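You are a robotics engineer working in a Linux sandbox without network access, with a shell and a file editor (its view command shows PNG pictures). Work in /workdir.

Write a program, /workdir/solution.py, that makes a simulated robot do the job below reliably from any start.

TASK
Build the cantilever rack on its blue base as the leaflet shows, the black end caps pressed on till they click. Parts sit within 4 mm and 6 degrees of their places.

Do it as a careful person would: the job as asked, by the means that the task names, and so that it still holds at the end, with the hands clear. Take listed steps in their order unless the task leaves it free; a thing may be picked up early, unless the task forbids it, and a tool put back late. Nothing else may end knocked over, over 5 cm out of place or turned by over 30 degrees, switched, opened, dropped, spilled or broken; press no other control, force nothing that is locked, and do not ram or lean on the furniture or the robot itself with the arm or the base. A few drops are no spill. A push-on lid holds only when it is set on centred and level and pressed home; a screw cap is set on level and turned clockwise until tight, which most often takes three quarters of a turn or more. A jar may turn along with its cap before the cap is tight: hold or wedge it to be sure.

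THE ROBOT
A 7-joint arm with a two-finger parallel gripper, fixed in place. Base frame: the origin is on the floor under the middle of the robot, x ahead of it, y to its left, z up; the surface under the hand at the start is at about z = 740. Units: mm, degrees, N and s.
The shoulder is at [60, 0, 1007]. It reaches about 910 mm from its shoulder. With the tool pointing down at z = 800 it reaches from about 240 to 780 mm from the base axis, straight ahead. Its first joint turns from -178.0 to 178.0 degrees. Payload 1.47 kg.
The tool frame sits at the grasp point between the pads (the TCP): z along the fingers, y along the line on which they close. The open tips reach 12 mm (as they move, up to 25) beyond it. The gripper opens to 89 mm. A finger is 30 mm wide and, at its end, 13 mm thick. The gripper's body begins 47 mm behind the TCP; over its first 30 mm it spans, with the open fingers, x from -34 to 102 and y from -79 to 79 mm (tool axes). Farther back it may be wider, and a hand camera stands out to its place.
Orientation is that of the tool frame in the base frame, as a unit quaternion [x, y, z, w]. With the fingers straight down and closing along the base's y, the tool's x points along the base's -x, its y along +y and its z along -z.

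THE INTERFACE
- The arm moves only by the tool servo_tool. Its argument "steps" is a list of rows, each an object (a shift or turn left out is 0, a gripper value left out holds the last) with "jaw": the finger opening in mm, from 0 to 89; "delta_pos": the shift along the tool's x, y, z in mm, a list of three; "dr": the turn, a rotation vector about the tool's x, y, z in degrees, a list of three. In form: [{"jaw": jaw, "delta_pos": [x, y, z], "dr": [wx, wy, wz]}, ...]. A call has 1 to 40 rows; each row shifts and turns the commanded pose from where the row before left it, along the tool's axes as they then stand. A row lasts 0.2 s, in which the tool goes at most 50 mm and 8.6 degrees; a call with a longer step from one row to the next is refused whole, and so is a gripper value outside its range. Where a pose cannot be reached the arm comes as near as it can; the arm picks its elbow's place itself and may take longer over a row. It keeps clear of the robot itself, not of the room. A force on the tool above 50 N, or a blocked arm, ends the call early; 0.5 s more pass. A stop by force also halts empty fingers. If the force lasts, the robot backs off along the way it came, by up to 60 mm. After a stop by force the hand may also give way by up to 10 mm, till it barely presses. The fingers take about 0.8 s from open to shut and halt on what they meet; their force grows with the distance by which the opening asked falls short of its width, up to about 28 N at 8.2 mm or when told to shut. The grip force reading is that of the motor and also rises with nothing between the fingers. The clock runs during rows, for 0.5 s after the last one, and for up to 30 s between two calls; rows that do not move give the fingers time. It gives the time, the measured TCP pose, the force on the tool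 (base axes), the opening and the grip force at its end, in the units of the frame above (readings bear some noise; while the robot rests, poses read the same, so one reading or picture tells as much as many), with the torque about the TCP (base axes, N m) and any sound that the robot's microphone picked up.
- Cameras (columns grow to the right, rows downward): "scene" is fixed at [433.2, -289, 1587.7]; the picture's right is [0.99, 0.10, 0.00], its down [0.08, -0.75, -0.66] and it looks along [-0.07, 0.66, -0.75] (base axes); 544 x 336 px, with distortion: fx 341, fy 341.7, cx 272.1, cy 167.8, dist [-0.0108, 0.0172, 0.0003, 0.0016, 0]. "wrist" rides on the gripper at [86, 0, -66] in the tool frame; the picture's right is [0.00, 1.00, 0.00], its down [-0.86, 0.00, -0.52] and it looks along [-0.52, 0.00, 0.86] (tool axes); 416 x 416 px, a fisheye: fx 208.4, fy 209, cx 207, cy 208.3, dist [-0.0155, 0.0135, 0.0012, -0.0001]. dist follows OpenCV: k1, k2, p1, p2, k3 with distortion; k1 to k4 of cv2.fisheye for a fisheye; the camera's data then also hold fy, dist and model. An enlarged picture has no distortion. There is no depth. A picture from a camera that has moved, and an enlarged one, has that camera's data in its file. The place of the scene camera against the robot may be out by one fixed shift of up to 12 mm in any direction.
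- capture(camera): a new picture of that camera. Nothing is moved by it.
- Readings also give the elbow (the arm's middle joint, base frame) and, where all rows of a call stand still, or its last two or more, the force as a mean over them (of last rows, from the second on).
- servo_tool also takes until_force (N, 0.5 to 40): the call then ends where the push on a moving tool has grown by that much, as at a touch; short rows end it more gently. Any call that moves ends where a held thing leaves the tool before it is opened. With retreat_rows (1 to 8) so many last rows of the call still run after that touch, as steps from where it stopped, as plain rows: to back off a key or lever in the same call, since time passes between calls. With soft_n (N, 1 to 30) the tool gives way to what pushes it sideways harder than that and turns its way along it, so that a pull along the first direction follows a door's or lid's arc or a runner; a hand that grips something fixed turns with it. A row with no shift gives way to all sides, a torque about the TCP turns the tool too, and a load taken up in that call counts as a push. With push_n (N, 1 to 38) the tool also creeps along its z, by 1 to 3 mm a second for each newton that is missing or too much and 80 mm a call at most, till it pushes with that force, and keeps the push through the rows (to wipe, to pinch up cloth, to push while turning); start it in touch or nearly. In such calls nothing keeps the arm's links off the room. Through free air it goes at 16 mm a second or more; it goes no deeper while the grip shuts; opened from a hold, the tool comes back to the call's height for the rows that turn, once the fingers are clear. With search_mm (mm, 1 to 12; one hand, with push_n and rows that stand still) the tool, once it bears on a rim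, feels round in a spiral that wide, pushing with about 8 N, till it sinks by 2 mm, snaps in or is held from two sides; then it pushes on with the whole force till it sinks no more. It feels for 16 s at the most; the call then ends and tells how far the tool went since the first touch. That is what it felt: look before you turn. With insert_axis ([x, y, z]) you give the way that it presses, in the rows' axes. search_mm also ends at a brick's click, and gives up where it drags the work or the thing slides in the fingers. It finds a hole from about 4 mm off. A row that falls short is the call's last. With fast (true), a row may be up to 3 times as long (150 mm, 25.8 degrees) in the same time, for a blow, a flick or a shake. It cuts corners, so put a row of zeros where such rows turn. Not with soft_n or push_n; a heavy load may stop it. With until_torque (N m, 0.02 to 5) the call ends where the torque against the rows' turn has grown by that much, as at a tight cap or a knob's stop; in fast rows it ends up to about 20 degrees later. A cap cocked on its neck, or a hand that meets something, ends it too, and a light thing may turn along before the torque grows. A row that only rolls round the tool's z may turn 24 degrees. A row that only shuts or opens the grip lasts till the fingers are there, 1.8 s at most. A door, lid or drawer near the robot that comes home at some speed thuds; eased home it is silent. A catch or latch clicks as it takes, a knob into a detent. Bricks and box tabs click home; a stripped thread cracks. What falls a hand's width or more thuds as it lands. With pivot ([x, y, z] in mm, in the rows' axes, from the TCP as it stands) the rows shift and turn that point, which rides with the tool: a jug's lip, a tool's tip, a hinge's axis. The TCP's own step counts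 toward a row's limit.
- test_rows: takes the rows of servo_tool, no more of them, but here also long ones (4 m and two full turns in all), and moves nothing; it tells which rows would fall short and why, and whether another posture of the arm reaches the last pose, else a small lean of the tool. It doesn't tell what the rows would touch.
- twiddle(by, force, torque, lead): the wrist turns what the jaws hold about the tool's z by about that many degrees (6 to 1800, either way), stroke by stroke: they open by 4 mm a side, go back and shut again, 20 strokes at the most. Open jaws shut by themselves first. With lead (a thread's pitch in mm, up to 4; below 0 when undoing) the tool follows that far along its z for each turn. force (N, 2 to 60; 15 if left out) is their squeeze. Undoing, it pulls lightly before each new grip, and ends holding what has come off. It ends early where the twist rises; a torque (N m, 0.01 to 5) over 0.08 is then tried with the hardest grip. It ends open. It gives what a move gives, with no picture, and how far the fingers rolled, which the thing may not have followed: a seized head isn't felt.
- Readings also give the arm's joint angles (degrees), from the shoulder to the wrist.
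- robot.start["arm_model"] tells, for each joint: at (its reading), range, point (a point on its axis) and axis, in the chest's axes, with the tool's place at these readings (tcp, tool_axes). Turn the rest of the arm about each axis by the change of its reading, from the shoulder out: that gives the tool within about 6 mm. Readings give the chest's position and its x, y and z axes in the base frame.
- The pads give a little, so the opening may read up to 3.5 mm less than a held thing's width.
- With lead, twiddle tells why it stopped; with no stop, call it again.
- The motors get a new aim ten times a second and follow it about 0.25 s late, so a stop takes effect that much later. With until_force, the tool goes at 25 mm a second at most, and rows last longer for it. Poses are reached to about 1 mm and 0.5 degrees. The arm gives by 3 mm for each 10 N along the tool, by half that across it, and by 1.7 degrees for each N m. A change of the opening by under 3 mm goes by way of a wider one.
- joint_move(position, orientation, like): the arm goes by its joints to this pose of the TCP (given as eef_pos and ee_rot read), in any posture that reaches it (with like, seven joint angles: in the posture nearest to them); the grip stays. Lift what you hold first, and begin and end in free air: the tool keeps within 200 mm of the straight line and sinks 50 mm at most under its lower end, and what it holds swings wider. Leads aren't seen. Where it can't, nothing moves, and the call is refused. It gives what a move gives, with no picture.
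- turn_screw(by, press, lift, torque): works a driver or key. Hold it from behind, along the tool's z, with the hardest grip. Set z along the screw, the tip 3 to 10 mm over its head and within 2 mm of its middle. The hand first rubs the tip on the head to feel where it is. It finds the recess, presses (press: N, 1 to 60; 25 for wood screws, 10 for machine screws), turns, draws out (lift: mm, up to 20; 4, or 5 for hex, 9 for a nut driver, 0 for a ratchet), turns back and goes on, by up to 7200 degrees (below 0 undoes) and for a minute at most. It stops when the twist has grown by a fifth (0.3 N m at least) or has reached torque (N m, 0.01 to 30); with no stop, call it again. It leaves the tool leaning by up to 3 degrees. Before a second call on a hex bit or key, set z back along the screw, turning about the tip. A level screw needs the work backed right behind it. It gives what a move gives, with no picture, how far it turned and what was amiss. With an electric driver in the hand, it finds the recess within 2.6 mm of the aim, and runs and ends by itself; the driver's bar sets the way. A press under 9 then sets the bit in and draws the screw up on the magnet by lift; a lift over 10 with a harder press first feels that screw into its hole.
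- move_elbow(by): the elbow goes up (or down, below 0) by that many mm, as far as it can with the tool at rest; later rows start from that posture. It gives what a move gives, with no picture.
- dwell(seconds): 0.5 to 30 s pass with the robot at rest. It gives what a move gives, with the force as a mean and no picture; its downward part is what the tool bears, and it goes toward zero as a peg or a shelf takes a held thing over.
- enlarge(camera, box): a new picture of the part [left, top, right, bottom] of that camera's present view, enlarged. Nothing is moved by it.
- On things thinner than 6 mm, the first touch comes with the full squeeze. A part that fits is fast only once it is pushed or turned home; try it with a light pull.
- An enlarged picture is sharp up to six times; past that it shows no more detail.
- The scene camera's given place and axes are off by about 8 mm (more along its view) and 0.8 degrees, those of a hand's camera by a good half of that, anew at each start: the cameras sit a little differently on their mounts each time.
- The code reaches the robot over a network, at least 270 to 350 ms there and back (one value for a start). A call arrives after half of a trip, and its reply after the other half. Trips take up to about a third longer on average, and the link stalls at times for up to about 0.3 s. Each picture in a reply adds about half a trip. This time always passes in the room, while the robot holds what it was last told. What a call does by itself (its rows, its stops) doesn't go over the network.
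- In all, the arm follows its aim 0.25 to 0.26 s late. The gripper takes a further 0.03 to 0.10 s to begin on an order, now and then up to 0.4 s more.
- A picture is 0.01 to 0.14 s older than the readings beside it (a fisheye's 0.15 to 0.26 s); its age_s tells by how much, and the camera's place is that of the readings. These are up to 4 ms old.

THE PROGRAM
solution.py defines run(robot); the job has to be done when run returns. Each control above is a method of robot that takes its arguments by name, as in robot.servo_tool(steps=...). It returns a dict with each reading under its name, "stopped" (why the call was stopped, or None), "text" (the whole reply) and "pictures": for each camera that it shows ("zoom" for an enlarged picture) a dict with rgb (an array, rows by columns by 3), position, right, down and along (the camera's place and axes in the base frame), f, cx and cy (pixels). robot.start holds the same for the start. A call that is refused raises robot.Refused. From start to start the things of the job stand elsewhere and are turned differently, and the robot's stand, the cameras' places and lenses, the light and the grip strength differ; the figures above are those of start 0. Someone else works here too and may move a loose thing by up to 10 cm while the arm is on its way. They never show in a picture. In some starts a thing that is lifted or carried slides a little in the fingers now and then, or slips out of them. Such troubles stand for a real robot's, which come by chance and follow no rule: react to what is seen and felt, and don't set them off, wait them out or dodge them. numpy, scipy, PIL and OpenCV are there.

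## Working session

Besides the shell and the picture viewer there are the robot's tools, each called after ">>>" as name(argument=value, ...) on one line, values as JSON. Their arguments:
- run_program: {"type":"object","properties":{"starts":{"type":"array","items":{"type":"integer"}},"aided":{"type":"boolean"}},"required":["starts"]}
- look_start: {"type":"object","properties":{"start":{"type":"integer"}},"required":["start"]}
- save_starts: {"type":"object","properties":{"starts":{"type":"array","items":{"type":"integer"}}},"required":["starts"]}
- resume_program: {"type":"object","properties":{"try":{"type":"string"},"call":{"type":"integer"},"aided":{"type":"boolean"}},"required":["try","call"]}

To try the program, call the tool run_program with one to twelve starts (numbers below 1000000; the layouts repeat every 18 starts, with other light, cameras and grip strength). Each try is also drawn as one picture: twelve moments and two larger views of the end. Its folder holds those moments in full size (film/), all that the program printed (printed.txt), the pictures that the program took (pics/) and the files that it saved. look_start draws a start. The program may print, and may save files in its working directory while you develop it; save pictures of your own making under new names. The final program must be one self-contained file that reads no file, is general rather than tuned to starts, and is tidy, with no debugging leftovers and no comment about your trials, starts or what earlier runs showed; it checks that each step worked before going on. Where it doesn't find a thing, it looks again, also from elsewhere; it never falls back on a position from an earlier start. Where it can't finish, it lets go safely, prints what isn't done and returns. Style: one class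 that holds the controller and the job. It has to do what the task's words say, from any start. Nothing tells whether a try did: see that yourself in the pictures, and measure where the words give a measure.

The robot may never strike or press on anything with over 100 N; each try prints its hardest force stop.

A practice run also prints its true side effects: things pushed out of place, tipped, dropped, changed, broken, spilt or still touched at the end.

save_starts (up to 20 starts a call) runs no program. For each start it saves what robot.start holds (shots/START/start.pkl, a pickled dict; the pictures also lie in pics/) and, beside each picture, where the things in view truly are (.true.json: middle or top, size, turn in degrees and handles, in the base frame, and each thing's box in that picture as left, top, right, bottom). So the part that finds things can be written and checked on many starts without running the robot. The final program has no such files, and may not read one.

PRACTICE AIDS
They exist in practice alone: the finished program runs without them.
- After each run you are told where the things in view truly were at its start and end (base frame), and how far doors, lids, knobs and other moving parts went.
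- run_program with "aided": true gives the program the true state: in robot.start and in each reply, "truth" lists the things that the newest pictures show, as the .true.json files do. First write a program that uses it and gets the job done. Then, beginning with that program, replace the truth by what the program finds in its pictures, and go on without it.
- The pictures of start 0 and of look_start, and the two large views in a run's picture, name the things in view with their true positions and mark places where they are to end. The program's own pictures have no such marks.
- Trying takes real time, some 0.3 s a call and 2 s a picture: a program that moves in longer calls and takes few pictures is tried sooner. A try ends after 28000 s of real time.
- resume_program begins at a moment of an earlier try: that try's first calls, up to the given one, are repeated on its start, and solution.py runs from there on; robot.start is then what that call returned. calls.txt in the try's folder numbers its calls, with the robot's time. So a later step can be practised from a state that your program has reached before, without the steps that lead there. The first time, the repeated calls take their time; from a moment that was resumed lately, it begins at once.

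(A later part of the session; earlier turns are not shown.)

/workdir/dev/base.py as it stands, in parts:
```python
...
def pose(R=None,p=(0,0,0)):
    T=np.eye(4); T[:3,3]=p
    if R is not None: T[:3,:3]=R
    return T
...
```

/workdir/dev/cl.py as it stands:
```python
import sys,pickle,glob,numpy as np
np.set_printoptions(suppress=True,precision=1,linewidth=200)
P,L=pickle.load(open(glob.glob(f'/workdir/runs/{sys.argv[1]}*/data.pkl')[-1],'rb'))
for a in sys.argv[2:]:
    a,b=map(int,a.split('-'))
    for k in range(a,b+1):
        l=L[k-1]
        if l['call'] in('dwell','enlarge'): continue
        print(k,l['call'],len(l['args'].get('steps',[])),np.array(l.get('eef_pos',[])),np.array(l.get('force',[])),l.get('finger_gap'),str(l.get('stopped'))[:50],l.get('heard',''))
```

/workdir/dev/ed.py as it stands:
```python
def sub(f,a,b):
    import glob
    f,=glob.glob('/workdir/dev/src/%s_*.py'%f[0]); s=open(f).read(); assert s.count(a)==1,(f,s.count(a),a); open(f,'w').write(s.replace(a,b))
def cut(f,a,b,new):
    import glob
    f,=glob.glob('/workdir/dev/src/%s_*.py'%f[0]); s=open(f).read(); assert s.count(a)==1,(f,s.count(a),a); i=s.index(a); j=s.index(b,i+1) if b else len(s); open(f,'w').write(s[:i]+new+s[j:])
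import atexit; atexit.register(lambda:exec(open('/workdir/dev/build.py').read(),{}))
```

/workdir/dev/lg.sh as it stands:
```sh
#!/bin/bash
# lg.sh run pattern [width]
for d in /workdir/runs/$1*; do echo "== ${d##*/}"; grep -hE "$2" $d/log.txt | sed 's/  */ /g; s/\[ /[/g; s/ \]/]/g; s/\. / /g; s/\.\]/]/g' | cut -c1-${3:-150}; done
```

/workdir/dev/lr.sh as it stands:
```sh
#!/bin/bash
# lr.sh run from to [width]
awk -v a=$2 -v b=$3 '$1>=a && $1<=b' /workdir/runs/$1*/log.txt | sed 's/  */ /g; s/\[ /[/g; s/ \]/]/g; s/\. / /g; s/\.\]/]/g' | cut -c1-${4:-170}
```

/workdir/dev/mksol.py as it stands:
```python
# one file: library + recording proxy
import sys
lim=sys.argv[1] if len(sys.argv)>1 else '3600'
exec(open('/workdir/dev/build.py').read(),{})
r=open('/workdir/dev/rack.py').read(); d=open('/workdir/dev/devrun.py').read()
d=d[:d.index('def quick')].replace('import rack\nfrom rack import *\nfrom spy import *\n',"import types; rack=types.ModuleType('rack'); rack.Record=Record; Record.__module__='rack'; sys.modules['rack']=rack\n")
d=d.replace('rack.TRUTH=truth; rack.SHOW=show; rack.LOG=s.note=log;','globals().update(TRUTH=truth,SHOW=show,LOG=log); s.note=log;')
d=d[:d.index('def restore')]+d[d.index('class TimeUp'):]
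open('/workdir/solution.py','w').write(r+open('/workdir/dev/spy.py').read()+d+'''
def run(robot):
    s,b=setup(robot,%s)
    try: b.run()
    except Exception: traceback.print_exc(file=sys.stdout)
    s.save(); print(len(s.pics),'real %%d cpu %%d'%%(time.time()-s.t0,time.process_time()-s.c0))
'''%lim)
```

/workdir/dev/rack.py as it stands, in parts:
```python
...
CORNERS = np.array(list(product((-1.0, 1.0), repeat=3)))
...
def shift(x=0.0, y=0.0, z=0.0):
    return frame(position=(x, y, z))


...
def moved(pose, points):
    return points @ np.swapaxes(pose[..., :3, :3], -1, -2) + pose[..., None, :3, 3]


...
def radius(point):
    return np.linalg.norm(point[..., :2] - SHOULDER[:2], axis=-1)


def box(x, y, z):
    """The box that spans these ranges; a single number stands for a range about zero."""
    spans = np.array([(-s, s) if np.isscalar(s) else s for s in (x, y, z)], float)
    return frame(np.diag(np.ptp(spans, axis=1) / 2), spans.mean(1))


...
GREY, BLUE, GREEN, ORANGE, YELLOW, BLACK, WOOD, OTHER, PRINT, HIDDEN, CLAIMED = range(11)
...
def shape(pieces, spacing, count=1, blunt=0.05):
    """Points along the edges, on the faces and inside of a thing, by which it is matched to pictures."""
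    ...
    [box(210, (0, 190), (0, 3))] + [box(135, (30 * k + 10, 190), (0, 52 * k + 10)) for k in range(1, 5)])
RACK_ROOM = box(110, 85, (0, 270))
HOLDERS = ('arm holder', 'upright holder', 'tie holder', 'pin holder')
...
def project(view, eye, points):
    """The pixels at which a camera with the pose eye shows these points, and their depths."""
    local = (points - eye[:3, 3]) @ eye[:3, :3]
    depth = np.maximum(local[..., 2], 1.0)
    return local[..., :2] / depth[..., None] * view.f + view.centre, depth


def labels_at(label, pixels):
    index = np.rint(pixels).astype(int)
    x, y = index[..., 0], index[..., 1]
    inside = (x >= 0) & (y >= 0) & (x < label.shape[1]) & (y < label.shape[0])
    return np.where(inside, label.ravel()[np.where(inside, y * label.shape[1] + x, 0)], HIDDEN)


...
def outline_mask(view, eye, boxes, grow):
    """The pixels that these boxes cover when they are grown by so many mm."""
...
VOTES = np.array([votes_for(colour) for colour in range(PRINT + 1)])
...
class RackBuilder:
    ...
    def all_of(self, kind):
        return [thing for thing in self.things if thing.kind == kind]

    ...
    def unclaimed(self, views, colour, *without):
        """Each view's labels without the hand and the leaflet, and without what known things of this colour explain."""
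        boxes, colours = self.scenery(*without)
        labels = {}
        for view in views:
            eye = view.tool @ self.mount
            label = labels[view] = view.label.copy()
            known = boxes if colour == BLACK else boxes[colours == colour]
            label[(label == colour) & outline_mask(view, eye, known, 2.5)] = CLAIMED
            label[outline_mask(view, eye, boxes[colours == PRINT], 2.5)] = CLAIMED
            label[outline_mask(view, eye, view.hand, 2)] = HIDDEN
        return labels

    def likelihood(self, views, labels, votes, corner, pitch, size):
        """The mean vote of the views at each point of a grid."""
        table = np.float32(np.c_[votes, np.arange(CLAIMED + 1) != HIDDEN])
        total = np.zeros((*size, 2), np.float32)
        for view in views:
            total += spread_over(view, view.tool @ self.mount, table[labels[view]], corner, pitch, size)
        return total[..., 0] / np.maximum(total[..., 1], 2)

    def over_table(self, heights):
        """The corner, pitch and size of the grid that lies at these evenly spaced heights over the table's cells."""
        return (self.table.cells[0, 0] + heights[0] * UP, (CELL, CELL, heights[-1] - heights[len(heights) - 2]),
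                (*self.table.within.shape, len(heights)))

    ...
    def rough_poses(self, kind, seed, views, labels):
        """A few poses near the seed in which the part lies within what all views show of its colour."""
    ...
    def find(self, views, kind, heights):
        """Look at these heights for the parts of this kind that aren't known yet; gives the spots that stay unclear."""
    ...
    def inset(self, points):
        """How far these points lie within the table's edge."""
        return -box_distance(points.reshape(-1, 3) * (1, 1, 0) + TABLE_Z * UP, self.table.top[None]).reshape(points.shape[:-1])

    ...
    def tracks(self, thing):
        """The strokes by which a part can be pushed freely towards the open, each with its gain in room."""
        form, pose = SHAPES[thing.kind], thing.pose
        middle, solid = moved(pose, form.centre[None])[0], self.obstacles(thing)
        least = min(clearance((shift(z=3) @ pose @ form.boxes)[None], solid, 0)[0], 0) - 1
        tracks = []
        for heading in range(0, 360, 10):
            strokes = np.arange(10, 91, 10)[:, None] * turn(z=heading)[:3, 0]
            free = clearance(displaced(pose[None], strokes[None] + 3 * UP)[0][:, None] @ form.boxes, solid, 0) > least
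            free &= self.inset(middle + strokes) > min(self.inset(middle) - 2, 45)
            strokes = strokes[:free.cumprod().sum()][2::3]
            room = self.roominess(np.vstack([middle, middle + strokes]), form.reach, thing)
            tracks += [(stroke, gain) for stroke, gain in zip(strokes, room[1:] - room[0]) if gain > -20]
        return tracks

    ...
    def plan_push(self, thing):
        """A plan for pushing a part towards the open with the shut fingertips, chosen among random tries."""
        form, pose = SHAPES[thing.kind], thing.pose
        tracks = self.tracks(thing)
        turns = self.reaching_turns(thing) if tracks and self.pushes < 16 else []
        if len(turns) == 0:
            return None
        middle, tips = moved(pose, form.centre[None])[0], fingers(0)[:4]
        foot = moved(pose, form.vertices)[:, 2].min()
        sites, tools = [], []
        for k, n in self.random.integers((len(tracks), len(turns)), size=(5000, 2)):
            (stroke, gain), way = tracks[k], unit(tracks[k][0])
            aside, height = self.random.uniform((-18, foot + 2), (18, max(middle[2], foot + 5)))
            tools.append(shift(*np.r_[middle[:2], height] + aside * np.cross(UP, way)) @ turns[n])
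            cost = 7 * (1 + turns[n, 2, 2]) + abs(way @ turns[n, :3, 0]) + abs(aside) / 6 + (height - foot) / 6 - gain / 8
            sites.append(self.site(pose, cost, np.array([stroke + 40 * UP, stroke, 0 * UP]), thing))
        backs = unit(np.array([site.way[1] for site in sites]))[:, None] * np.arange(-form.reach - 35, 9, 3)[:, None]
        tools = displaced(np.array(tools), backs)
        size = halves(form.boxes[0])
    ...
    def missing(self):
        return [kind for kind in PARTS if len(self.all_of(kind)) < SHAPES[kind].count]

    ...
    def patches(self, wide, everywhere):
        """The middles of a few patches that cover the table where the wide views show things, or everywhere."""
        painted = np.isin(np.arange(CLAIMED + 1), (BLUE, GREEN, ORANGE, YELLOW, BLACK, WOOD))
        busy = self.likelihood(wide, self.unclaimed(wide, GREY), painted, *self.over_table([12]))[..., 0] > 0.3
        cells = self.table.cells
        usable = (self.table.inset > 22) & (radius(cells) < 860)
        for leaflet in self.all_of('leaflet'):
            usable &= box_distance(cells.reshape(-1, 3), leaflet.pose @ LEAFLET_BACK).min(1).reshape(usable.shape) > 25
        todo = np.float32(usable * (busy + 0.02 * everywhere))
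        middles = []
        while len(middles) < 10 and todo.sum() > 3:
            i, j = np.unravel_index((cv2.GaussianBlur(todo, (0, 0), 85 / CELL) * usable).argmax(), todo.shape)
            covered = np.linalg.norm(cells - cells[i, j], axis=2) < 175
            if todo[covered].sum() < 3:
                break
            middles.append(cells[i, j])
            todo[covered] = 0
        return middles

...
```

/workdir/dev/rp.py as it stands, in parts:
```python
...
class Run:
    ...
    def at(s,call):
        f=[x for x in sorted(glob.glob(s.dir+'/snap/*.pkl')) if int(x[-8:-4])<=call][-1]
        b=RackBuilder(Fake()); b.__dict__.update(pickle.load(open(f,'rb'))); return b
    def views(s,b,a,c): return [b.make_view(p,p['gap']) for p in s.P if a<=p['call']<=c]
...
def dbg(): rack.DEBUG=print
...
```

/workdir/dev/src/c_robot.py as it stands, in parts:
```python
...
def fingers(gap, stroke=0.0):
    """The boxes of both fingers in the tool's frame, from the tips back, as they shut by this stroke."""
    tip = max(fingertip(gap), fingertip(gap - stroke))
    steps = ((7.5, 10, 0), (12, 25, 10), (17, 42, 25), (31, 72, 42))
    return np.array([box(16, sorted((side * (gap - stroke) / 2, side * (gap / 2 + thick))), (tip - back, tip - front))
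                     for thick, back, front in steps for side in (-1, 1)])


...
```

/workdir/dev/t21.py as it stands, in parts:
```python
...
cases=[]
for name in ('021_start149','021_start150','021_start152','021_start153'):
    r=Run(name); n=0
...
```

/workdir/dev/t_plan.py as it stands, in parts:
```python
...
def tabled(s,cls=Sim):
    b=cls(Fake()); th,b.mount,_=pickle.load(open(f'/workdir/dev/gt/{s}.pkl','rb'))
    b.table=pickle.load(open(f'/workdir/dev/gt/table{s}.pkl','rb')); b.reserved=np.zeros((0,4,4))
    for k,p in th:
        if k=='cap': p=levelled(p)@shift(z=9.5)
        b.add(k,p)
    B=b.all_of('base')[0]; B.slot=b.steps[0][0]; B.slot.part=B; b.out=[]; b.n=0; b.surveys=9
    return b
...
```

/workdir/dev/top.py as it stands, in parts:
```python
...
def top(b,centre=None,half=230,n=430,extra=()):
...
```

```bash
cd /workdir/dev; export OMP_NUM_THREADS=1 OPENBLAS_NUM_THREADS=1; cat > t26.py <<'E'
from why import *
import t_plan
b=t_plan.tabled(60); t=min(b.all_of('pin'),key=lambda t:np.linalg.norm(t.pose[:2,3]-(626,612)))
tr=b.tracks(t); b.tracks=lambda t:[x for x in tr if x[0][1]<-0.3*np.linalg.norm(x[0])]
acc=b.access; F=[]
def access(S,G,W):
    c,j=acc(S,G,W)
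    for k in np.flatnonzero(np.isfinite(c)):
        T=S[k].pose@G[k]; F.append(np.r_[np.degrees(np.arctan2(*S[k].way[1][1::-1])),np.linalg.norm(S[k].way[1]),c[k],T[:3,2]*100,T[2,1]*100,moved(T@fingers(0)[:2],CORNERS)[...,2].min()-740,(T@shift(z=25))[:2,3]-t.pose[:2,3]])
    return c+np.inf,j
b.access=access
for k in range(10): b.plan_push(t)
print(np.int32(F))
E
python3 t26.py; V=1 python3 t_plan.py 60 | cut -c1-900
```

```text
[[ -90   90    6    5   73  -67   72    6   -6   31]
 [ -30   60    1   -9   90  -40  -14    6  -34   12]
 [ -19   29    0   -7   90  -41    5    6  -33    4]
 [-149   30    5   33   61  -71  -68    3   41   15]
 [ -19   29    1  -18   91  -36   11    6  -39    7]
 [-109   90    5   15   70  -69  -71    7   13   27]
 [ -40   60    3  -14   85  -50    0    4  -37   15]
 [ -40   90    2   -8   86  -49   12    5  -37   15]
 [ -19   29    3  -13   84  -51    7    5  -39   15]
 [ -19   29    2  -11   80  -57  -12    4  -32    7]
 [ -19   59    2    7   89  -44   11    6  -34    9]
 [ -19   29    1   -7   87  -48    4    5  -34   10]
 [ -30   90    2    7   89  -44   11    5  -32    8]
 [ -30   30    1  -10   88  -46   -3    5  -35    9]
 [ -30   30    3  -11   94  -31  -19    6  -34   12]
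 [ -30   30    3  -11   94  -31  -19    6  -34   12]
 [-109   90    5   21   67  -70  -69    6   17   25]
 [ -40   60    3  -13   89  -42    0    5  -37   19]
 [-140   89    4   36   58  -71  -69    5   38   17]
 [ -50   30    3  -16   89  -40   11    4  -39   20]
 [ -19   29    1   -8   91  -40  -16    4  -34   11]
 [ -19   29    0  -11   91  -39   17    6  -38   10]
 [-130   29    4   25   67  -69  -70    6   26   23]
 [ -40   90    2   -9   86  -48   11    4  -38   14]
 [-109   29    6   17   70  -68  -72    6   16   29]
 [ -19   29    1  -13   91  -37  -18    5  -32    7]
 [ -19   59    3    6   88  -45   14    4  -35    9]
 [-130   90    6   27   66  -69  -72    6   27   27]
 [ -30   30    2  -12   89  -41    7    4  -39   15]
 [ -40   30    2  -10   92  -37    6    5  -36   16]
 [-140   59    4   29   63  -71  -69    5   37   19]]
L6 26s regrasps 4  *pin[28] 0° 0° |; PUSH pin [627. 612.] by [ 26. -15.] [2] 66°; PUSH pin [653. 597.] by [ 39. -46.] [3] 41°; PUSH pin [691. 551.] by [ 16. -89.] [0] 37°; PUSH pin [707. 463.] by [-10. -59.] [0] 27°; *pin[10] 14° 75° |; upr[3] 44° 45°; upr[7] 50° 30°; tie[24] 14° 75° |; tie[12] 89° 0°; tie[14] 29° 59° |; tie[4] 90° 0°; arm[4] 14° 14°; arm[6] 0° 0°; pin[3] 0° 0°; pin[3] 0° 0°; arm[3] 30° 14°; arm[4] 30° 14°; pin[2] 0° 0°; pin[2] 0° 0°; arm[2] 1° 15°; arm[4] 28° 15°; pin[3] 24° 30°; pin[6] 29° 30°; cap[2] 0° 0°; cap[2] 0° 0° 
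```

```bash
cd /workdir/dev; export OMP_NUM_THREADS=1 OPENBLAS_NUM_THREADS=1; cat > /tmp/e.py <<'E'
from ed import *
sub('i',"""            strokes = strokes[:free""","""            free &= radius(middle + strokes) < max(radius(middle) + 10, 760)
            strokes = strokes[:free""")
sub('i',"size=(5000, 2)","size=(8000, 2)")
E
PYTHONPATH=. python3 /tmp/e.py; python3 t25.py;  python3 - <<'E'
from rp import *
r=Run('021_start150'); b=r.at(131); V=r.views(b,132,141); print(b.missing(),[t.pose[:3,3] for t in b.all_of('pin')])
b.things=[t for t in b.things if np.linalg.norm(t.pose[:2,3]-(627,612))>60]
lab=b.unclaimed(V,YELLOW); p=np.array([[627,612,747.]])
print([labels_at(lab[v],project(v,v.tool@b.mount,p)[0]) for v in V])
odds=b.likelihood(V,lab,VOTES[YELLOW],*b.over_table(np.arange(6,62,7))); i,j=np.unravel_index(np.linalg.norm(b.table.cells-p,axis=2).argmin(),odds.shape[:2]); print(odds[i-2:i+3,j-2:j+3,0], b.table.inset[i,j])
dbg(); print(b.find(V,'pin',np.arange(6,62,7)), len(b.rough_poses('pin',p[0],V,lab)))
E
```

```text
313
[3756 2695  300 2130  296    3    3    1] (array([ 25.98, -15.  ,   0.  ]), np.float64(3.7), array([-0.16,  0.88, -0.45]), np.float64(745.0), array([  31.,   80.,   20.,   42.,   56.,   47., -101.])) 3.1
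[4520 3350  590 2319  578   24    9    3] (array([-25.98, -15.  ,   0.  ]), np.float64(4.9), array([ 0.33,  0.62, -0.71]), np.float64(746.0), array([37., 82., 20., 39.,  1., 19., 67.])) 3.2
[3658 2553  334 1902  311    1    1    1] (array([-57.85, -68.94,   0.  ]), np.float64(6.7), array([ 0.12,  0.83, -0.54]), np.float64(747.0), array([ 30.,  88.,  40.,  34.,  19.,  27., -78.])) 3.2
[2694 1776  205 1555  195    1    1    1] (array([-45.  , -77.94,   0.  ]), np.float64(4.6), array([ 0.28,  0.64, -0.71]), np.float64(745.0), array([38., 84., 20., 34.,  6., 23., 62.])) 2.7
[904 540  48 458  43   1   1   1] (array([-30.78, -84.57,   0.  ]), np.float64(5.4), array([ 0.2 ,  0.67, -0.72]), np.float64(747.0), array([38., 84., 20., 33., 14., 29., 31.])) 2.3
[1811 1194   81  989   74    1    1    1] (array([-45.  , -77.94,   0.  ]), np.float64(5.5), array([ 0.12,  0.71, -0.69]), np.float64(745.0), array([  37.,   81.,   20.,   37.,   24.,   30., -143.])) 2.4
['pin'] [array([311.24, 143.28, 759.18]), array([702.41,  77.57, 760.15]), array([617.93, -78.42, 759.  ]), array([467.1 , 316.54, 759.74]), array([547.62, -26.51, 758.64])]
[array([4], dtype=uint8), array([4], dtype=uint8), array([0], dtype=uint8)]
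[[-1.    0.33  0.33  0.32 -0.87]
 [-1.    0.33  0.33  0.43 -0.78]
 [-1.    0.33  0.33  0.33 -0.7 ]
 [-1.    0.33  0.33  0.33 -0.84]
 [-1.   -0.99  0.33  0.33 -1.  ]] 118.44242532462022
[array([618., 612., 746.]), array([564., 738., 788.]), array([642., 618., 746.]), array([450., 684., 788.]), array([498., 744., 760.])] 0
```

```bash
cd /workdir/dev; export OMP_NUM_THREADS=1 OPENBLAS_NUM_THREADS=1; cat > /tmp/e.py <<'E'
from ed import *
sub('b',"RACK_ROOM =","LEAFLET_TILES = np.array([box((x, x + 60), (y, y + 59.4), (-3, 0))\n                          for x in range(-210, 210, 60) for y in 59.4 * np.arange(5)])\nRACK_ROOM =")
sub('g',"""            label[outline_mask(view, eye, boxes[colours == PRINT], 2.5)] = CLAIMED
""","""            for leaflet in self.all_of('leaflet'):
                label[outline_mask(view, eye, leaflet.pose @ LEAFLET_TILES, 2.5)] = CLAIMED
""")
E
PYTHONPATH=. python3 /tmp/e.py; python3 - <<'E'
from rp import *
r=Run('021_start150'); b=r.at(131); V=r.views(b,132,141)
b.things=[t for t in b.things if np.linalg.norm(t.pose[:2,3]-(627,612))>60]
dbg(); print(b.find(V,'pin',np.arange(6,62,7)), b.missing())
E
python3 mksol.py 3300
```

```text
pin [627.75 612.41 748.81] [-1.    0.    0.03] 0.78 2 0.99 1.0 743
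pin [627.68 612.45 748.7 ] [-1.   -0.   -0.02] 0.76 2 0.98 1.0 730
pin [627.75 612.38 748.89] [-1.    0.    0.03] 0.78 2 0.99 1.0 744
pin [612.46 609.32 748.42] [-1.   -0.01  0.03] 0.33 2 0.52 1.0 189
pin [612.57 609.32 748.3 ] [-1.    0.01 -0.  ] 0.34 2 0.52 1.0 194
pin [627.77 612.39 748.9 ] [-1.    0.    0.04] 0.78 2 0.99 1.0 745
pin [612.66 609.21 748.74] [-1.    0.01 -0.03] 0.37 2 0.51 1.0 207
[] []
```

>>> run_program(starts=[146,158,156,147], aided=true)

```text
start 146: the program ran to its end; ended at 1532 s after 864 calls; force stops 0; side effects: none; picture: runs/022_start146/film.png
truly, at the start (base frame, mm): blue rack base middle [332.0, 375.0, 771.0], turned -45.0 degrees; blue upright middle [487.0, 172.0, 785.0], turned -29.0 degrees; blue upright middle [595.0, 84.0, 860.0], turned 33.0 degrees; orange arm middle [148.0, 434.0, 759.0], turned 45.0 degrees; yellow stop pin middle [489.0, 112.0, 747.0], turned 45.0 degrees; orange arm middle [79.0, 649.0, 750.0], turned -7.0 degrees; yellow stop pin middle [279.0, 265.0, 759.0], turned -27.0 degrees; orange arm middle [173.0, 720.0, 755.0], turned -140.0 degrees; yellow stop pin middle [568.0, 460.0, 759.0], turned -169.0 degrees; orange arm middle [341.0, 589.0, 750.0], turned -36.0 degrees; yellow stop pin middle [221.0, 308.0, 759.0], turned -79.0 degrees; orange arm middle [193.0, 577.0, 759.0], turned 141.0 degrees; yellow stop pin middle [682.0, 176.0, 759.0], turned -97.0 degrees; orange arm middle [197.0, 504.0, 759.0], turned 144.0 degrees; yellow stop pin middle [610.0, 31.0, 759.0], turned -112.0 degrees; green back tie middle [661.0, 376.0, 747.0], turned -31.0 degrees
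truly, at the end (base frame, mm): blue rack base middle [332.0, 328.0, 771.0], turned -44.0 degrees; blue upright middle [431.0, 301.0, 882.0], turned -44.0 degrees; blue upright middle [301.0, 426.0, 882.0], turned -44.0 degrees; orange arm middle [388.0, 256.0, 876.0], turned -44.0 degrees; yellow stop pin middle [230.0, 352.0, 979.0], turned -29.0 degrees; orange arm middle [259.0, 382.0, 798.0], turned -44.0 degrees; yellow stop pin middle [231.0, 353.0, 901.0], turned 17.0 degrees; orange arm middle [389.0, 256.0, 798.0], turned -44.0 degrees; yellow stop pin middle [360.0, 228.0, 901.0], turned 108.0 degrees; orange arm middle [387.0, 256.0, 954.0], turned -44.0 degrees; yellow stop pin middle [360.0, 227.0, 979.0], turned 99.0 degrees; orange arm middle [258.0, 381.0, 876.0], turned -44.0 degrees; orange arm middle [257.0, 381.0, 954.0], turned -44.0 degrees; yellow stop pin middle [362.0, 228.0, 823.0], turned -1.0 degrees; green back tie middle [380.0, 377.0, 917.0], turned -44.0 degrees; green back tie middle [380.0, 378.0, 817.0], turned -44.0 degrees
The rack is built.
182 real 941 cpu 98

start 158: the program ran to its end; ended at 2240 s after 1413 calls; force stops 0; side effects: cant arm on the floor; picture: runs/022_start158/film.png
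truly, at the start (base frame, mm): blue rack base middle [332.0, 305.0, 771.0], turned -44.0 degrees; blue upright middle [545.0, 24.0, 860.0], turned 130.0 degrees; blue upright middle [503.0, -52.0, 860.0], turned 133.0 degrees; orange arm middle [152.0, 504.0, 774.0], turned -179.0 degrees; yellow stop pin middle [494.0, 242.0, 759.0], turned -50.0 degrees; orange arm middle [243.0, 232.0, 750.0], turned 44.0 degrees; yellow stop pin middle [673.0, 106.0, 759.0], turned 100.0 degrees; orange arm middle [276.0, 461.0, 755.0], turned 117.0 degrees; yellow stop pin middle [647.0, 463.0, 759.0], turned -18.0 degrees; orange arm middle [207.0, 605.0, 774.0], turned -44.0 degrees; yellow stop pin middle [750.0, 375.0, 759.0], turned -28.0 degrees; orange arm middle [124.0, 658.0, 750.0], turned 106.0 degrees; yellow stop pin middle [420.0, 36.0, 759.0], turned 5.0 degrees; orange arm middle [50.0, 450.0, 759.0], turned 1.0 degrees; yellow stop pin middle [346.0, 117.0, 759.0], turned -37.0 degrees; green back tie middle [462.0, 390.0, 762.0], turned -29.0 degrees
truly, at the end (base frame, mm): blue rack base middle [332.0, 305.0, 771.0], turned -44.0 degrees; blue upright middle [302.0, 403.0, 882.0], turned -44.0 degrees; blue upright middle [430.0, 277.0, 882.0], turned -44.0 degrees; orange arm middle [388.0, 234.0, 798.0], turned -44.0 degrees; yellow stop pin middle [494.0, 242.0, 759.0], turned -50.0 degrees; orange arm middle [258.0, 358.0, 954.0], turned -44.0 degrees; yellow stop pin middle [231.0, 332.0, 823.0], turned 176.0 degrees; orange arm middle [387.0, 233.0, 876.0], turned -44.0 degrees; yellow stop pin middle [360.0, 205.0, 901.0], turned 47.0 degrees; orange arm middle [259.0, 360.0, 798.0], turned -44.0 degrees; yellow stop pin middle [750.0, 375.0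, 759.0], turned -28.0 degrees; orange arm middle [258.0, 359.0, 876.0], turned -44.0 degrees; yellow stop pin middle [361.0, 205.0, 823.0], turned -51.0 degrees; yellow stop pin middle [231.0, 331.0, 901.0], turned -153.0 degrees; green back tie middle [380.0, 355.0, 917.0], turned -44.0 degrees; green back tie middle [381.0, 355.0, 817.0], turned -44.0 degrees
Not done. Still to be fitted: arm, pin, pin, cap, cap.
382 real 1440 cpu 177

start 156: the program ran to its end; ended at 845 s after 443 calls; force stops 0; side effects: none; picture: runs/022_start156/film.png
truly, at the start (base frame, mm): blue rack base middle [199.0, 375.0, 771.0], turned 3.0 degrees; blue upright middle [389.0, 578.0, 878.0], turned 77.0 degrees; blue upright middle [565.0, 540.0, 860.0], turned -73.0 degrees; orange arm middle [-120.0, 305.0, 756.0], turned 92.0 degrees; yellow stop pin middle [427.0, 324.0, 759.0], turned -28.0 degrees; orange arm middle [0.0, 298.0, 750.0], turned 99.0 degrees; yellow stop pin middle [379.0, 287.0, 759.0], turned 128.0 degrees; orange arm middle [-148.0, 538.0, 758.0], turned -90.0 degrees; yellow stop pin middle [536.0, 435.0, 759.0], turned -103.0 degrees; orange arm middle [-195.0, 423.0, 750.0], turned -7.0 degrees; yellow stop pin middle [361.0, 646.0, 759.0], turned 2.0 degrees; orange arm middle [-75.0, 529.0, 774.0], turned 0.0 degrees; yellow stop pin middle [503.0, 449.0, 759.0], turned -65.0 degrees; orange arm middle [47.0, 436.0, 750.0], turned 16.0 degrees; yellow stop pin middle [132.0, 255.0, 759.0], turned -56.0 degrees; green back tie middle [157.0, 559.0, 762.0], turned 166.0 degrees
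truly, at the end (base frame, mm): blue rack base middle [199.0, 375.0, 771.0], turned 3.0 degrees; blue upright middle [107.0, 421.0, 882.0], turned 3.0 degrees; blue upright middle [287.0, 429.0, 882.0], turned 3.0 degrees; orange arm middle [583.0, 354.0, 750.0], turned 54.0 degrees; yellow stop pin middle [427.0, 324.0, 759.0], turned -28.0 degrees; orange arm middle [291.0, 367.0, 798.0], turned 3.0 degrees; yellow stop pin middle [379.0, 287.0, 759.0], turned 128.0 degrees; orange arm middle [-232.0, 529.0, 750.0], turned -172.0 degrees; yellow stop pin middle [536.0, 435.0, 759.0], turned -103.0 degrees; orange arm middle [-195.0, 423.0, 750.0], turned -7.0 degrees; yellow stop pin middle [361.0, 646.0, 759.0], turned 2.0 degrees; orange arm middle [-299.0, 373.0, 750.0], turned 134.0 degrees; orange arm middle [47.0, 436.0, 750.0], turned 16.0 degrees; yellow stop pin middle [132.0, 255.0, 759.0], turned -56.0 degrees; green back tie middle [196.0, 445.0, 816.0], turned 3.0 degrees; green back tie middle [196.0, 445.0, 916.0], turned 3.0 degrees
Not done. Still to be fitted: arm, pin, pin, arm, arm, pin, pin, arm, arm, pin, pin, cap, cap.
103 real 577 cpu 132

start 147: the program ran to its end; ended at 1353 s after 769 calls; force stops 0; side effects: none; picture: runs/022_start147/film.png
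truly, at the start (base frame, mm): blue rack base middle [135.0, 453.0, 771.0], turned -3.0 degrees; blue upright middle [507.0, 450.0, 860.0], turned -45.0 degrees; blue upright middle [413.0, 356.0, 860.0], turned -169.0 degrees; orange arm middle [-193.0, 408.0, 763.0], turned 23.0 degrees; yellow stop pin middle [498.0, 550.0, 759.0], turned -97.0 degrees; orange arm middle [-304.0, 528.0, 750.0], turned -173.0 degrees; yellow stop pin middle [453.0, 515.0, 759.0], turned 44.0 degrees; orange arm middle [-112.0, 455.0, 774.0], turned -3.0 degrees; yellow stop pin middle [497.0, 337.0, 759.0], turned -99.0 degrees; orange arm middle [-38.0, 336.0, 750.0], turned 83.0 degrees; yellow stop pin middle [316.0, 337.0, 759.0], turned 137.0 degrees; orange arm middle [-167.0, 570.0, 774.0], turned 140.0 degrees; yellow stop pin middle [437.0, 410.0, 759.0], turned -71.0 degrees; orange arm middle [-32.0, 624.0, 763.0], turned 28.0 degrees; yellow stop pin middle [217.0, 325.0, 759.0], turned 98.0 degrees; green back tie middle [228.0, 715.0, 747.0], turned -76.0 degrees
truly, at the end (base frame, mm): blue rack base middle [135.0, 453.0, 771.0], turned -3.0 degrees; blue upright middle [48.0, 507.0, 882.0], turned -3.0 degrees; blue upright middle [228.0, 496.0, 882.0], turned -3.0 degrees; orange arm middle [45.0, 445.0, 876.0], turned -3.0 degrees; yellow stop pin middle [221.0, 394.0, 979.0], turned -57.0 degrees; orange arm middle [45.0, 445.0, 954.0], turned -3.0 degrees; orange arm middle [225.0, 435.0, 876.0], turned -3.0 degrees; yellow stop pin middle [222.0, 396.0, 823.0], turned 21.0 degrees; orange arm middle [224.0, 435.0, 798.0], turned -3.0 degrees; yellow stop pin middle [222.0, 395.0, 901.0], turned -108.0 degrees; orange arm middle [45.0, 446.0, 798.0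], turned -3.0 degrees; yellow stop pin middle [42.0, 406.0, 901.0], turned 74.0 degrees; orange arm middle [224.0, 434.0, 954.0], turned -3.0 degrees; yellow stop pin middle [43.0, 405.0, 979.0], turned 114.0 degrees; green back tie middle [139.0, 521.0, 917.0], turned -4.0 degrees; green back tie middle [140.0, 522.0, 817.0], turned -3.0 degrees
The rack is built.
158 real 881 cpu 84
```

```bash
cd /workdir/dev; ./lg.sh 022_start158 "STUCK|ODD|REFUSED|search|stock|errand|UNSEAT|examine|inspect|SLID|END" 150 | grep -v "stops so far" | head -60; ./lr.sh 022_start156 0 9999 | grep -v -E "trim|took|bearer| in |shares" | tail -50
```

```text
== 022_start158
116 134s search [396 90 746] []
116 134s stock [] [('cap', array([574., 53., 750]), ''), ('cap', array([391., 93., 750]), '')]
116 137s errand tie [410.3 625.8 760.8]
142 168s errand arm [276.7 461.4 755.7]
233 256s search [573.6 52.8 749.9] []
331 353s grip tie SLID [-2.4 -0.4 3.2 -2.1] 0.48 0.74 0.88 T[-0.9 0.5 0] tilt 2/2 G[9 -1 45]
496 578s grip arm SLID [1.3 -0.1 3.6 -1.3] 0.31 0.93 0.70 T[-1.2 -0.2 0.8] tilt 1/1 G[13 -0 36]
578 656s search [243.1 232.9 750.6] []
628 715s STUCK there is no free way
635 744s grip arm SLID [-3.3 -0.1 5.5 -0.5] 0.28 0.67 0.84 T[1.5 -0.4 0.4] tilt 89/89 G[6 13 24]
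690 836s grip arm SLID [1.1 -0 1.4 -1.9] 0.31 0.88 0.59 T[0.7 0.3 0.8] tilt 88/88 G[19 -1 14]
691 837s ODD {'heard': 'thud'}
691 837s STUCK the arm slipped out of the fingers
692 838s ODD {'heard': 'thud'}
701 845s search [537 -26.1 931.9] ['arm']
710 851s search [531.4 -46.7 923.3] ['arm']
820 928s search [360 120 926] ['arm']
829 934s search [570 -54 986] ['arm']
829 935s stock ['arm'] [('cap', array([391., 93., 750]), ''), ('cap', array([574., 53., 750]), '')]
937 1028s search [576 54 746] ['arm']
946 1035s search [360 120 926] ['arm']
946 1035s stock ['arm'] [('cap', array([391., 93., 750]), ''), ('cap', array([574., 53., 750]), '')]
1053 1126s search [390 0 906] ['arm']
1053 1126s stock ['arm'] [('cap', array([574., 53., 750]), ''), ('cap', array([391., 93., 750]), '')]
1160 1216s search [606 714 795] ['arm', 'cap']
1169 1224s search [690 642 795] ['arm', 'cap']
1178 1231s search [396 90 746] ['arm', 'cap']
1187 1237s search [498 -84 1006] ['arm']
1197 1244s search [636 -210 996] ['arm']
1197 1244s stock ['arm'] [('cap', array([574., 53., 750]), ''), ('cap', array([390., 93., 750]), '')]
1305 1342s search [396 90 746] ['arm']
1314 1350s search [600 -210 906] ['arm']
1314 1350s stock ['arm'] [('cap', array([574., 53., 750]), ''), ('cap', array([391., 93., 750]), '')]
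1410 1433s stock ['arm'] [('cap', array([574., 53., 750]), ''), ('cap', array([391., 93., 750]), '')]
1410 1435s END ['arm']
432 540s STUCK there is no free way
432 540s plan arm 5.0 [110 359 799] [0 -24 31] [0 0 -1] [43 -14 40 154 15 38 158] 
432 541s STUCK there is no free way
432 541s plan arm 6.0 [110 359 799] [0 -24 31] [0 0 -1] [43 -14 40 154 15 38 158] 
432 541s STUCK there is no free way
432 541s plan arm 7.0 [110 359 799] [0 -24 31] [0 0 -1] [43 -14 40 154 15 38 158] 
432 542s STUCK there is no free way
432 542s plan arm 8.0 [110 359 799] [0 -24 31] [0 0 -1] [43 -14 40 154 15 38 158] 
432 543s STUCK there is no free way
432 543s plan arm 9.0 [110 359 799] [0 -24 31] [0 0 -1] [43 -14 40 154 15 38 158] 
432 543s STUCK there is no free way
432 543s plan arm 10.0 [110 359 799] [0 -24 31] [0 0 -1] [43 -14 40 154 15 38 158] 
432 544s STUCK there is no free way
432 544s plan arm 11.0 [110 359 799] [0 -24 31] [0 0 -1] [43 -14 40 154 15 38 158] 
432 544s STUCK there is no free way
432 545s plan arm 12.0 [110 359 799] [0 -24 31] [0 0 -1] [43 -14 40 154 15 38 158] 
432 545s STUCK there is no free way
432 545s plan arm 13.0 [110 359 799] [0 -24 31] [0 0 -1] [43 -14 40 154 15 38 158] 
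432 546s STUCK there is no free way
432 546s plan arm 14.0 [110 359 799] [0 -24 31] [0 0 -1] [43 -14 40 154 15 38 158] 
432 546s STUCK there is no free way
432 546s plan arm 15.0 [110 359 799] [0 -24 31] [0 0 -1] [43 -14 40 154 15 38 158] 
432 547s STUCK there is no free way
432 547s plan arm 16.0 [110 359 799] [0 -24 31] [0 0 -1] [43 -14 40 154 15 38 158] 
432 547s STUCK there is no free way
432 547s plan arm 17.0 [110 359 799] [0 -24 31] [0 0 -1] [43 -14 40 154 15 38 158] 
432 548s STUCK there is no free way
432 548s plan arm 18.0 [110 359 799] [0 -24 31] [0 0 -1] [43 -14 40 154 15 38 158] 
432 549s STUCK there is no free way
432 549s plan arm 19.0 [110 359 799] [0 -24 31] [0 0 -1] [43 -14 40 154 15 38 158] 
432 549s STUCK there is no free way
432 549s plan arm 20.0 [110 359 799] [0 -24 31] [0 0 -1] [43 -14 40 154 15 38 158] 
432 550s STUCK there is no free way
432 550s plan arm 21.0 [110 359 799] [0 -24 31] [0 0 -1] [43 -14 40 154 15 38 158] 
432 550s STUCK there is no free way
432 550s plan arm 22.0 [110 359 799] [0 -24 31] [0 0 -1] [43 -14 40 154 15 38 158] 
432 551s STUCK there is no free way
432 551s plan arm 23.0 [110 359 799] [0 -24 31] [0 0 -1] [43 -14 40 154 15 38 158] 
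432 551s STUCK there is no free way
432 551s plan arm 24.0 [110 359 799] [0 -24 31] [0 0 -1] [43 -14 40 154 15 38 158] 
432 552s STUCK there is no free way
432 552s plan arm 25.0 [110 359 799] [0 -24 31] [0 0 -1] [43 -14 40 154 15 38 158] 
432 552s STUCK there is no free way
432 553s plan arm 26.0 [110 359 799] [0 -24 31] [0 0 -1] [43 -14 40 154 15 38 158] 
432 553s STUCK there is no free way
432 553s plan arm 27.0 [110 359 799] [0 -24 31] [0 0 -1] [43 -14 40 154 15 38 158] 
432 554s STUCK there is no free way
432 554s END ['arm']
435 567s grip arm [-0.2 0.2 0.1 -0.4] 1.00 1.02 0.90 T[0.2 -0.4 0.1] tilt 15/15 G[-24 1 31]
437 571s down [0.5 -1 0.2 -0.1 -0.2 0.1] [0.3 1.4 0.5]
```

```bash
cd /workdir/dev; export OMP_NUM_THREADS=1 OPENBLAS_NUM_THREADS=1; ./lr.sh 022_start158 600 702 | grep -v -E "trim|took|bearer|shares"; python3 cl.py 022_start158 680-693 | cut -c1-200; python3 - <<'E'
from rp import *
r=Run('022_start158')
for c in range(686,704):
    t=r.L[c-1].get('truth')
    if t: print(c,[(np.round(x['centre']).tolist(),x['tilt']) for x in t if 'arm' in x['name']])
b=r.at(690); print(b.inset(np.array([[537,-26,900.],[531,-46,900.]])))
from top import top
cv2.imwrite('/tmp/m.png',top(b,np.array([400,200]),600,800)[...,::-1])
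E
```

```text
601 673s grip arm [-1.1 -0.1 1 -0.1] 0.65 0.74 0.83 T[0.1 0.5 -0.4] tilt 16/16 G[-25 -1 31]
601 673s plan arm 0.2 [260 360 955] [0 25 31] [0 -0 -1] [60 -7 -0 121 0 66 14] 
605 679s grip arm [-0.9 -0.4 0 0.2] 0.69 0.71 0.70 T[1.3 -0.1 -0.5] tilt 0/0 G[-26 -0 31]
608 685s in [-0.4 0.5 -0.6 0.3 -0 -0.3] [-0.2 0.5 0.8] stopped in row 11: 
612 688s seated arm [-0.2 0.3 -0.8 0.4 -0 -0.1] 0.93 [1] T[0.2 1.1 -0.2] tilt 1/1
612 689s plan arm 11.6 [51 452 759] [-22 -5 13] [0.7 0.7 -0] [85 12 0 144 127 27 26] 
622 695s confirm arm [-0.3 -0.5 -0 -0.1 0.5 -0.2] 0.9 [1 1] T[1.1 1.1 0.1] tilt 90/90
628 703s grip arm [0.3 -0.6 -0.5 0.5] 0.72 0.77 0.79 T[-0.3 -0.6 -0.2] tilt 90/90 G[12 13 19]
628 704s plan down 8.0 [636 -42 789] [-22 -5 13] [0.7 0.7 0] [-7 23 0 125 108 24 -134] 
628 715s STUCK there is no free way
628 715s plan down 8.0 [636 -42 789] [-22 -5 13] [0.7 0.7 0] [-7 23 0 125 108 24 -134] 
635 744s grip arm SLID [-3.3 -0.1 5.5 -0.5] 0.28 0.67 0.84 T[1.5 -0.4 0.4] tilt 89/89 G[6 13 24]
635 745s plan down 8.0 [636 -42 789] [-23 -11 13] [0.7 0.7 0] [-8 22 0 126 109 25 -136] 
638 748s grip arm [0.2 -0.1 0.1 0.3] 0.70 0.71 0.84 T[1.4 -0.7 0] tilt 90/90 G[6 13 25]
640 752s down [0.7 -0.5 -0.4 0 0.2 -0.1] [-0.6 0.3 1.4]
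642 754s plan arm 4.0 [637 -42 789] [0 9 20] [-0 0.5 -0.9] [15 37 -0 111 -82 59 144] 
651 763s confirm arm [-0.3 -0.1 -0.1 -0 -0.2 0] 0.98 [0.9 1] T[0.6 0.7 0.1] tilt 90/90
657 771s grip arm [0.3 -0.1 -0.2 -0.8] 0.77 0.84 0.82 T[0.5 -0.5 0] tilt 90/90 G[18 0 13]
657 772s plan arm 1.5 [389 234 955] [-0 10 20] [-0 0.5 -0.9] [15 -31 20 153 32 30 144] 
660 778s grip arm [0.6 0.1 -0.1 -0.1] 0.52 0.58 0.48 T[-1.2 -0.1 -0] tilt 0/0 G[20 -0 13]
664 787s grip arm [0.2 -0.1 0.3 -0.4] 0.69 0.84 0.75 T[-0.2 0.3 0.4] tilt 16/16 G[19 -1 13]
664 787s plan arm 1.5 [389 234 955] [-0 10 20] [0 0.5 -0.9] [15 -31 20 153 32 30 145] 
668 796s grip arm [0.8 -0 0.2 -0] 0.44 0.55 0.37 T[-0.9 -0.2 0] tilt 1/0 G[19 0 12]
672 805s grip arm [0.5 0.1 0.7 -0.2] 0.80 0.87 0.52 T[0.7 0.5 0.5] tilt 90/90 G[18 -1 13]
672 805s plan arm 1.6 [389 234 955] [-0 10 21] [-0 0.5 -0.9] [15 -31 20 153 32 30 144] 
677 814s grip arm [-0.1 -0.2 0.9 -0.7] 0.50 0.65 0.47 T[-0.9 -0.6 0.3] tilt 0/0 G[19 0 13]
682 822s grip arm [1 0.1 0.7 -2.2] 0.36 0.91 0.50 T[0.4 0.6 -0.1] tilt 17/17 G[19 -1 14]
682 822s plan arm 1.3 [389 234 955] [-0 10 21] [0 0.5 -0.9] [14 -30 20 152 30 32 146] 
686 829s grip arm [1.2 -0.1 0.2 -2.1] 0.31 0.63 0.31 T[-1.5 0.2 -1.2] tilt 2/0 G[20 -0 14]
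690 836s grip arm SLID [1.1 -0 1.4 -1.9] 0.31 0.88 0.59 T[0.7 0.3 0.8] tilt 88/88 G[19 -1 14]
690 836s plan arm 1.3 [389 234 955] [-0 10 22] [-0 0.5 -0.9] [14 -30 20 152 30 32 146] 
691 837s ODD {'heard': 'thud'}
691 837s STUCK the arm slipped out of the fingers
692 838s ODD {'heard': 'thud'}
701 845s search [537 -26.1 931.9] ['arm']
680 joint_move 0 [635.8 -45.  832.6] [-0.4  0.2 -0.8] 19.9 None 
683 joint_move 0 [464.7 103.2 916.1] [ 0.1 -0.4  0.3] 19.9 None 
684 joint_move 0 [ 368.8  213.6 1006.1] [ 0.5 -0.3 -0.7] 19.9 None 
687 joint_move 0 [ 521.    -7.2 1030.1] [-0.6 -0.4 -1.4] 19.9 None 
688 joint_move 0 [634.4 -61.9 839.5] [-0.3 -0.5 -0.8] 19.9 None 
691 joint_move 0 [530.8 -48.6 923.7] [ 0.6 -0.4  1. ] 0.0 None thud
692 joint_move 0 [530.8 -47.  923.2] [-0.1  0.7 -0.8] 0.0 the held thing left the tool; the commanded pose i thud
693 joint_move 0 [ 475.  -135.  1136.8] [-0.3  0.6  0. ] 0.0 None 
686 [([388.0, 234.0, 798.0], 1), ([258.0, 358.0, 954.0], 1), ([387.0, 233.0, 876.0], 1), ([259.0, 360.0, 798.0], 1), ([258.0, 359.0, 876.0], 1), ([362.0, 206.0, 985.0], 0)]
687 [([388.0, 234.0, 798.0], 1), ([258.0, 358.0, 954.0], 1), ([387.0, 233.0, 876.0], 1), ([259.0, 360.0, 798.0], 1), ([258.0, 359.0, 876.0], 1), ([537.0, -5.0, 1013.0], 44)]
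688 [([388.0, 234.0, 798.0], 1), ([258.0, 358.0, 954.0], 1), ([387.0, 233.0, 876.0], 1), ([259.0, 360.0, 798.0], 1), ([258.0, 359.0, 876.0], 1), ([636.0, -40.0, 849.0], 88)]
689 [([388.0, 234.0, 798.0], 1), ([258.0, 358.0, 954.0], 1), ([387.0, 233.0, 876.0], 1), ([259.0, 360.0, 798.0], 1), ([258.0, 359.0, 876.0], 1), ([636.0, -40.0, 849.0], 88)]
690 [([388.0, 234.0, 798.0], 1), ([258.0, 358.0, 954.0], 1), ([387.0, 233.0, 876.0], 1), ([259.0, 360.0, 798.0], 1), ([258.0, 359.0, 876.0], 1), ([636.0, -40.0, 849.0], 88)]
691 [([388.0, 234.0, 798.0], 1), ([258.0, 358.0, 954.0], 1), ([387.0, 233.0, 876.0], 1), ([259.0, 360.0, 798.0], 1), ([258.0, 359.0, 876.0], 1), ([366.0, -263.0, 168.0], 51)]
692 [([388.0, 234.0, 798.0], 1), ([258.0, 358.0, 954.0], 1), ([387.0, 233.0, 876.0], 1), ([259.0, 360.0, 798.0], 1), ([258.0, 359.0, 876.0], 1), ([137.0, -253.0, 30.0], 171)]
693 [([388.0, 234.0, 798.0], 1), ([258.0, 358.0, 954.0], 1), ([387.0, 233.0, 876.0], 1), ([259.0, 360.0, 798.0], 1), ([258.0, 359.0, 876.0], 1), ([137.0, -252.0, 23.0], 180)]
694 [([388.0, 234.0, 798.0], 1), ([258.0, 358.0, 954.0], 1), ([387.0, 233.0, 876.0], 1), ([259.0, 360.0, 798.0], 1), ([258.0, 359.0, 876.0], 1), ([137.0, -252.0, 23.0], 180)]
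695 [([388.0, 234.0, 798.0], 1), ([258.0, 358.0, 954.0], 1), ([387.0, 233.0, 876.0], 1), ([259.0, 360.0, 798.0], 1), ([258.0, 359.0, 876.0], 1), ([137.0, -252.0, 23.0], 180)]
696 [([388.0, 234.0, 798.0], 1), ([258.0, 358.0, 954.0], 1), ([387.0, 233.0, 876.0], 1), ([259.0, 360.0, 798.0], 1), ([258.0, 359.0, 876.0], 1), ([137.0, -252.0, 23.0], 180)]
697 [([388.0, 234.0, 798.0], 1), ([258.0, 358.0, 954.0], 1), ([387.0, 233.0, 876.0], 1), ([259.0, 360.0, 798.0], 1), ([258.0, 359.0, 876.0], 1), ([137.0, -252.0, 23.0], 180)]
698 [([388.0, 234.0, 798.0], 1), ([258.0, 358.0, 954.0], 1), ([387.0, 233.0, 876.0], 1), ([259.0, 360.0, 798.0], 1), ([258.0, 359.0, 876.0], 1), ([137.0, -252.0, 23.0], 180)]
699 [([388.0, 234.0, 798.0], 1), ([258.0, 358.0, 954.0], 1), ([387.0, 233.0, 876.0], 1), ([259.0, 360.0, 798.0], 1), ([258.0, 359.0, 876.0], 1), ([137.0, -252.0, 23.0], 180)]
700 [([388.0, 234.0, 798.0], 1), ([258.0, 358.0, 954.0], 1), ([387.0, 233.0, 876.0], 1), ([259.0, 360.0, 798.0], 1), ([258.0, 359.0, 876.0], 1), ([137.0, -252.0, 23.0], 180)]
701 [([388.0, 234.0, 798.0], 1), ([258.0, 358.0, 954.0], 1), ([387.0, 233.0, 876.0], 1), ([259.0, 360.0, 798.0], 1), ([258.0, 359.0, 876.0], 1), ([137.0, -252.0, 23.0], 180)]
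702 [([388.0, 234.0, 798.0], 1), ([258.0, 358.0, 954.0], 1), ([387.0, 233.0, 876.0], 1), ([259.0, 360.0, 798.0], 1), ([258.0, 359.0, 876.0], 1), ([137.0, -252.0, 23.0], 180)]
703 [([388.0, 234.0, 798.0], 1), ([258.0, 358.0, 954.0], 1), ([387.0, 233.0, 876.0], 1), ([259.0, 360.0, 798.0], 1), ([258.0, 359.0, 876.0], 1), ([137.0, -252.0, 23.0], 180)]
[68.91 50.52]
```

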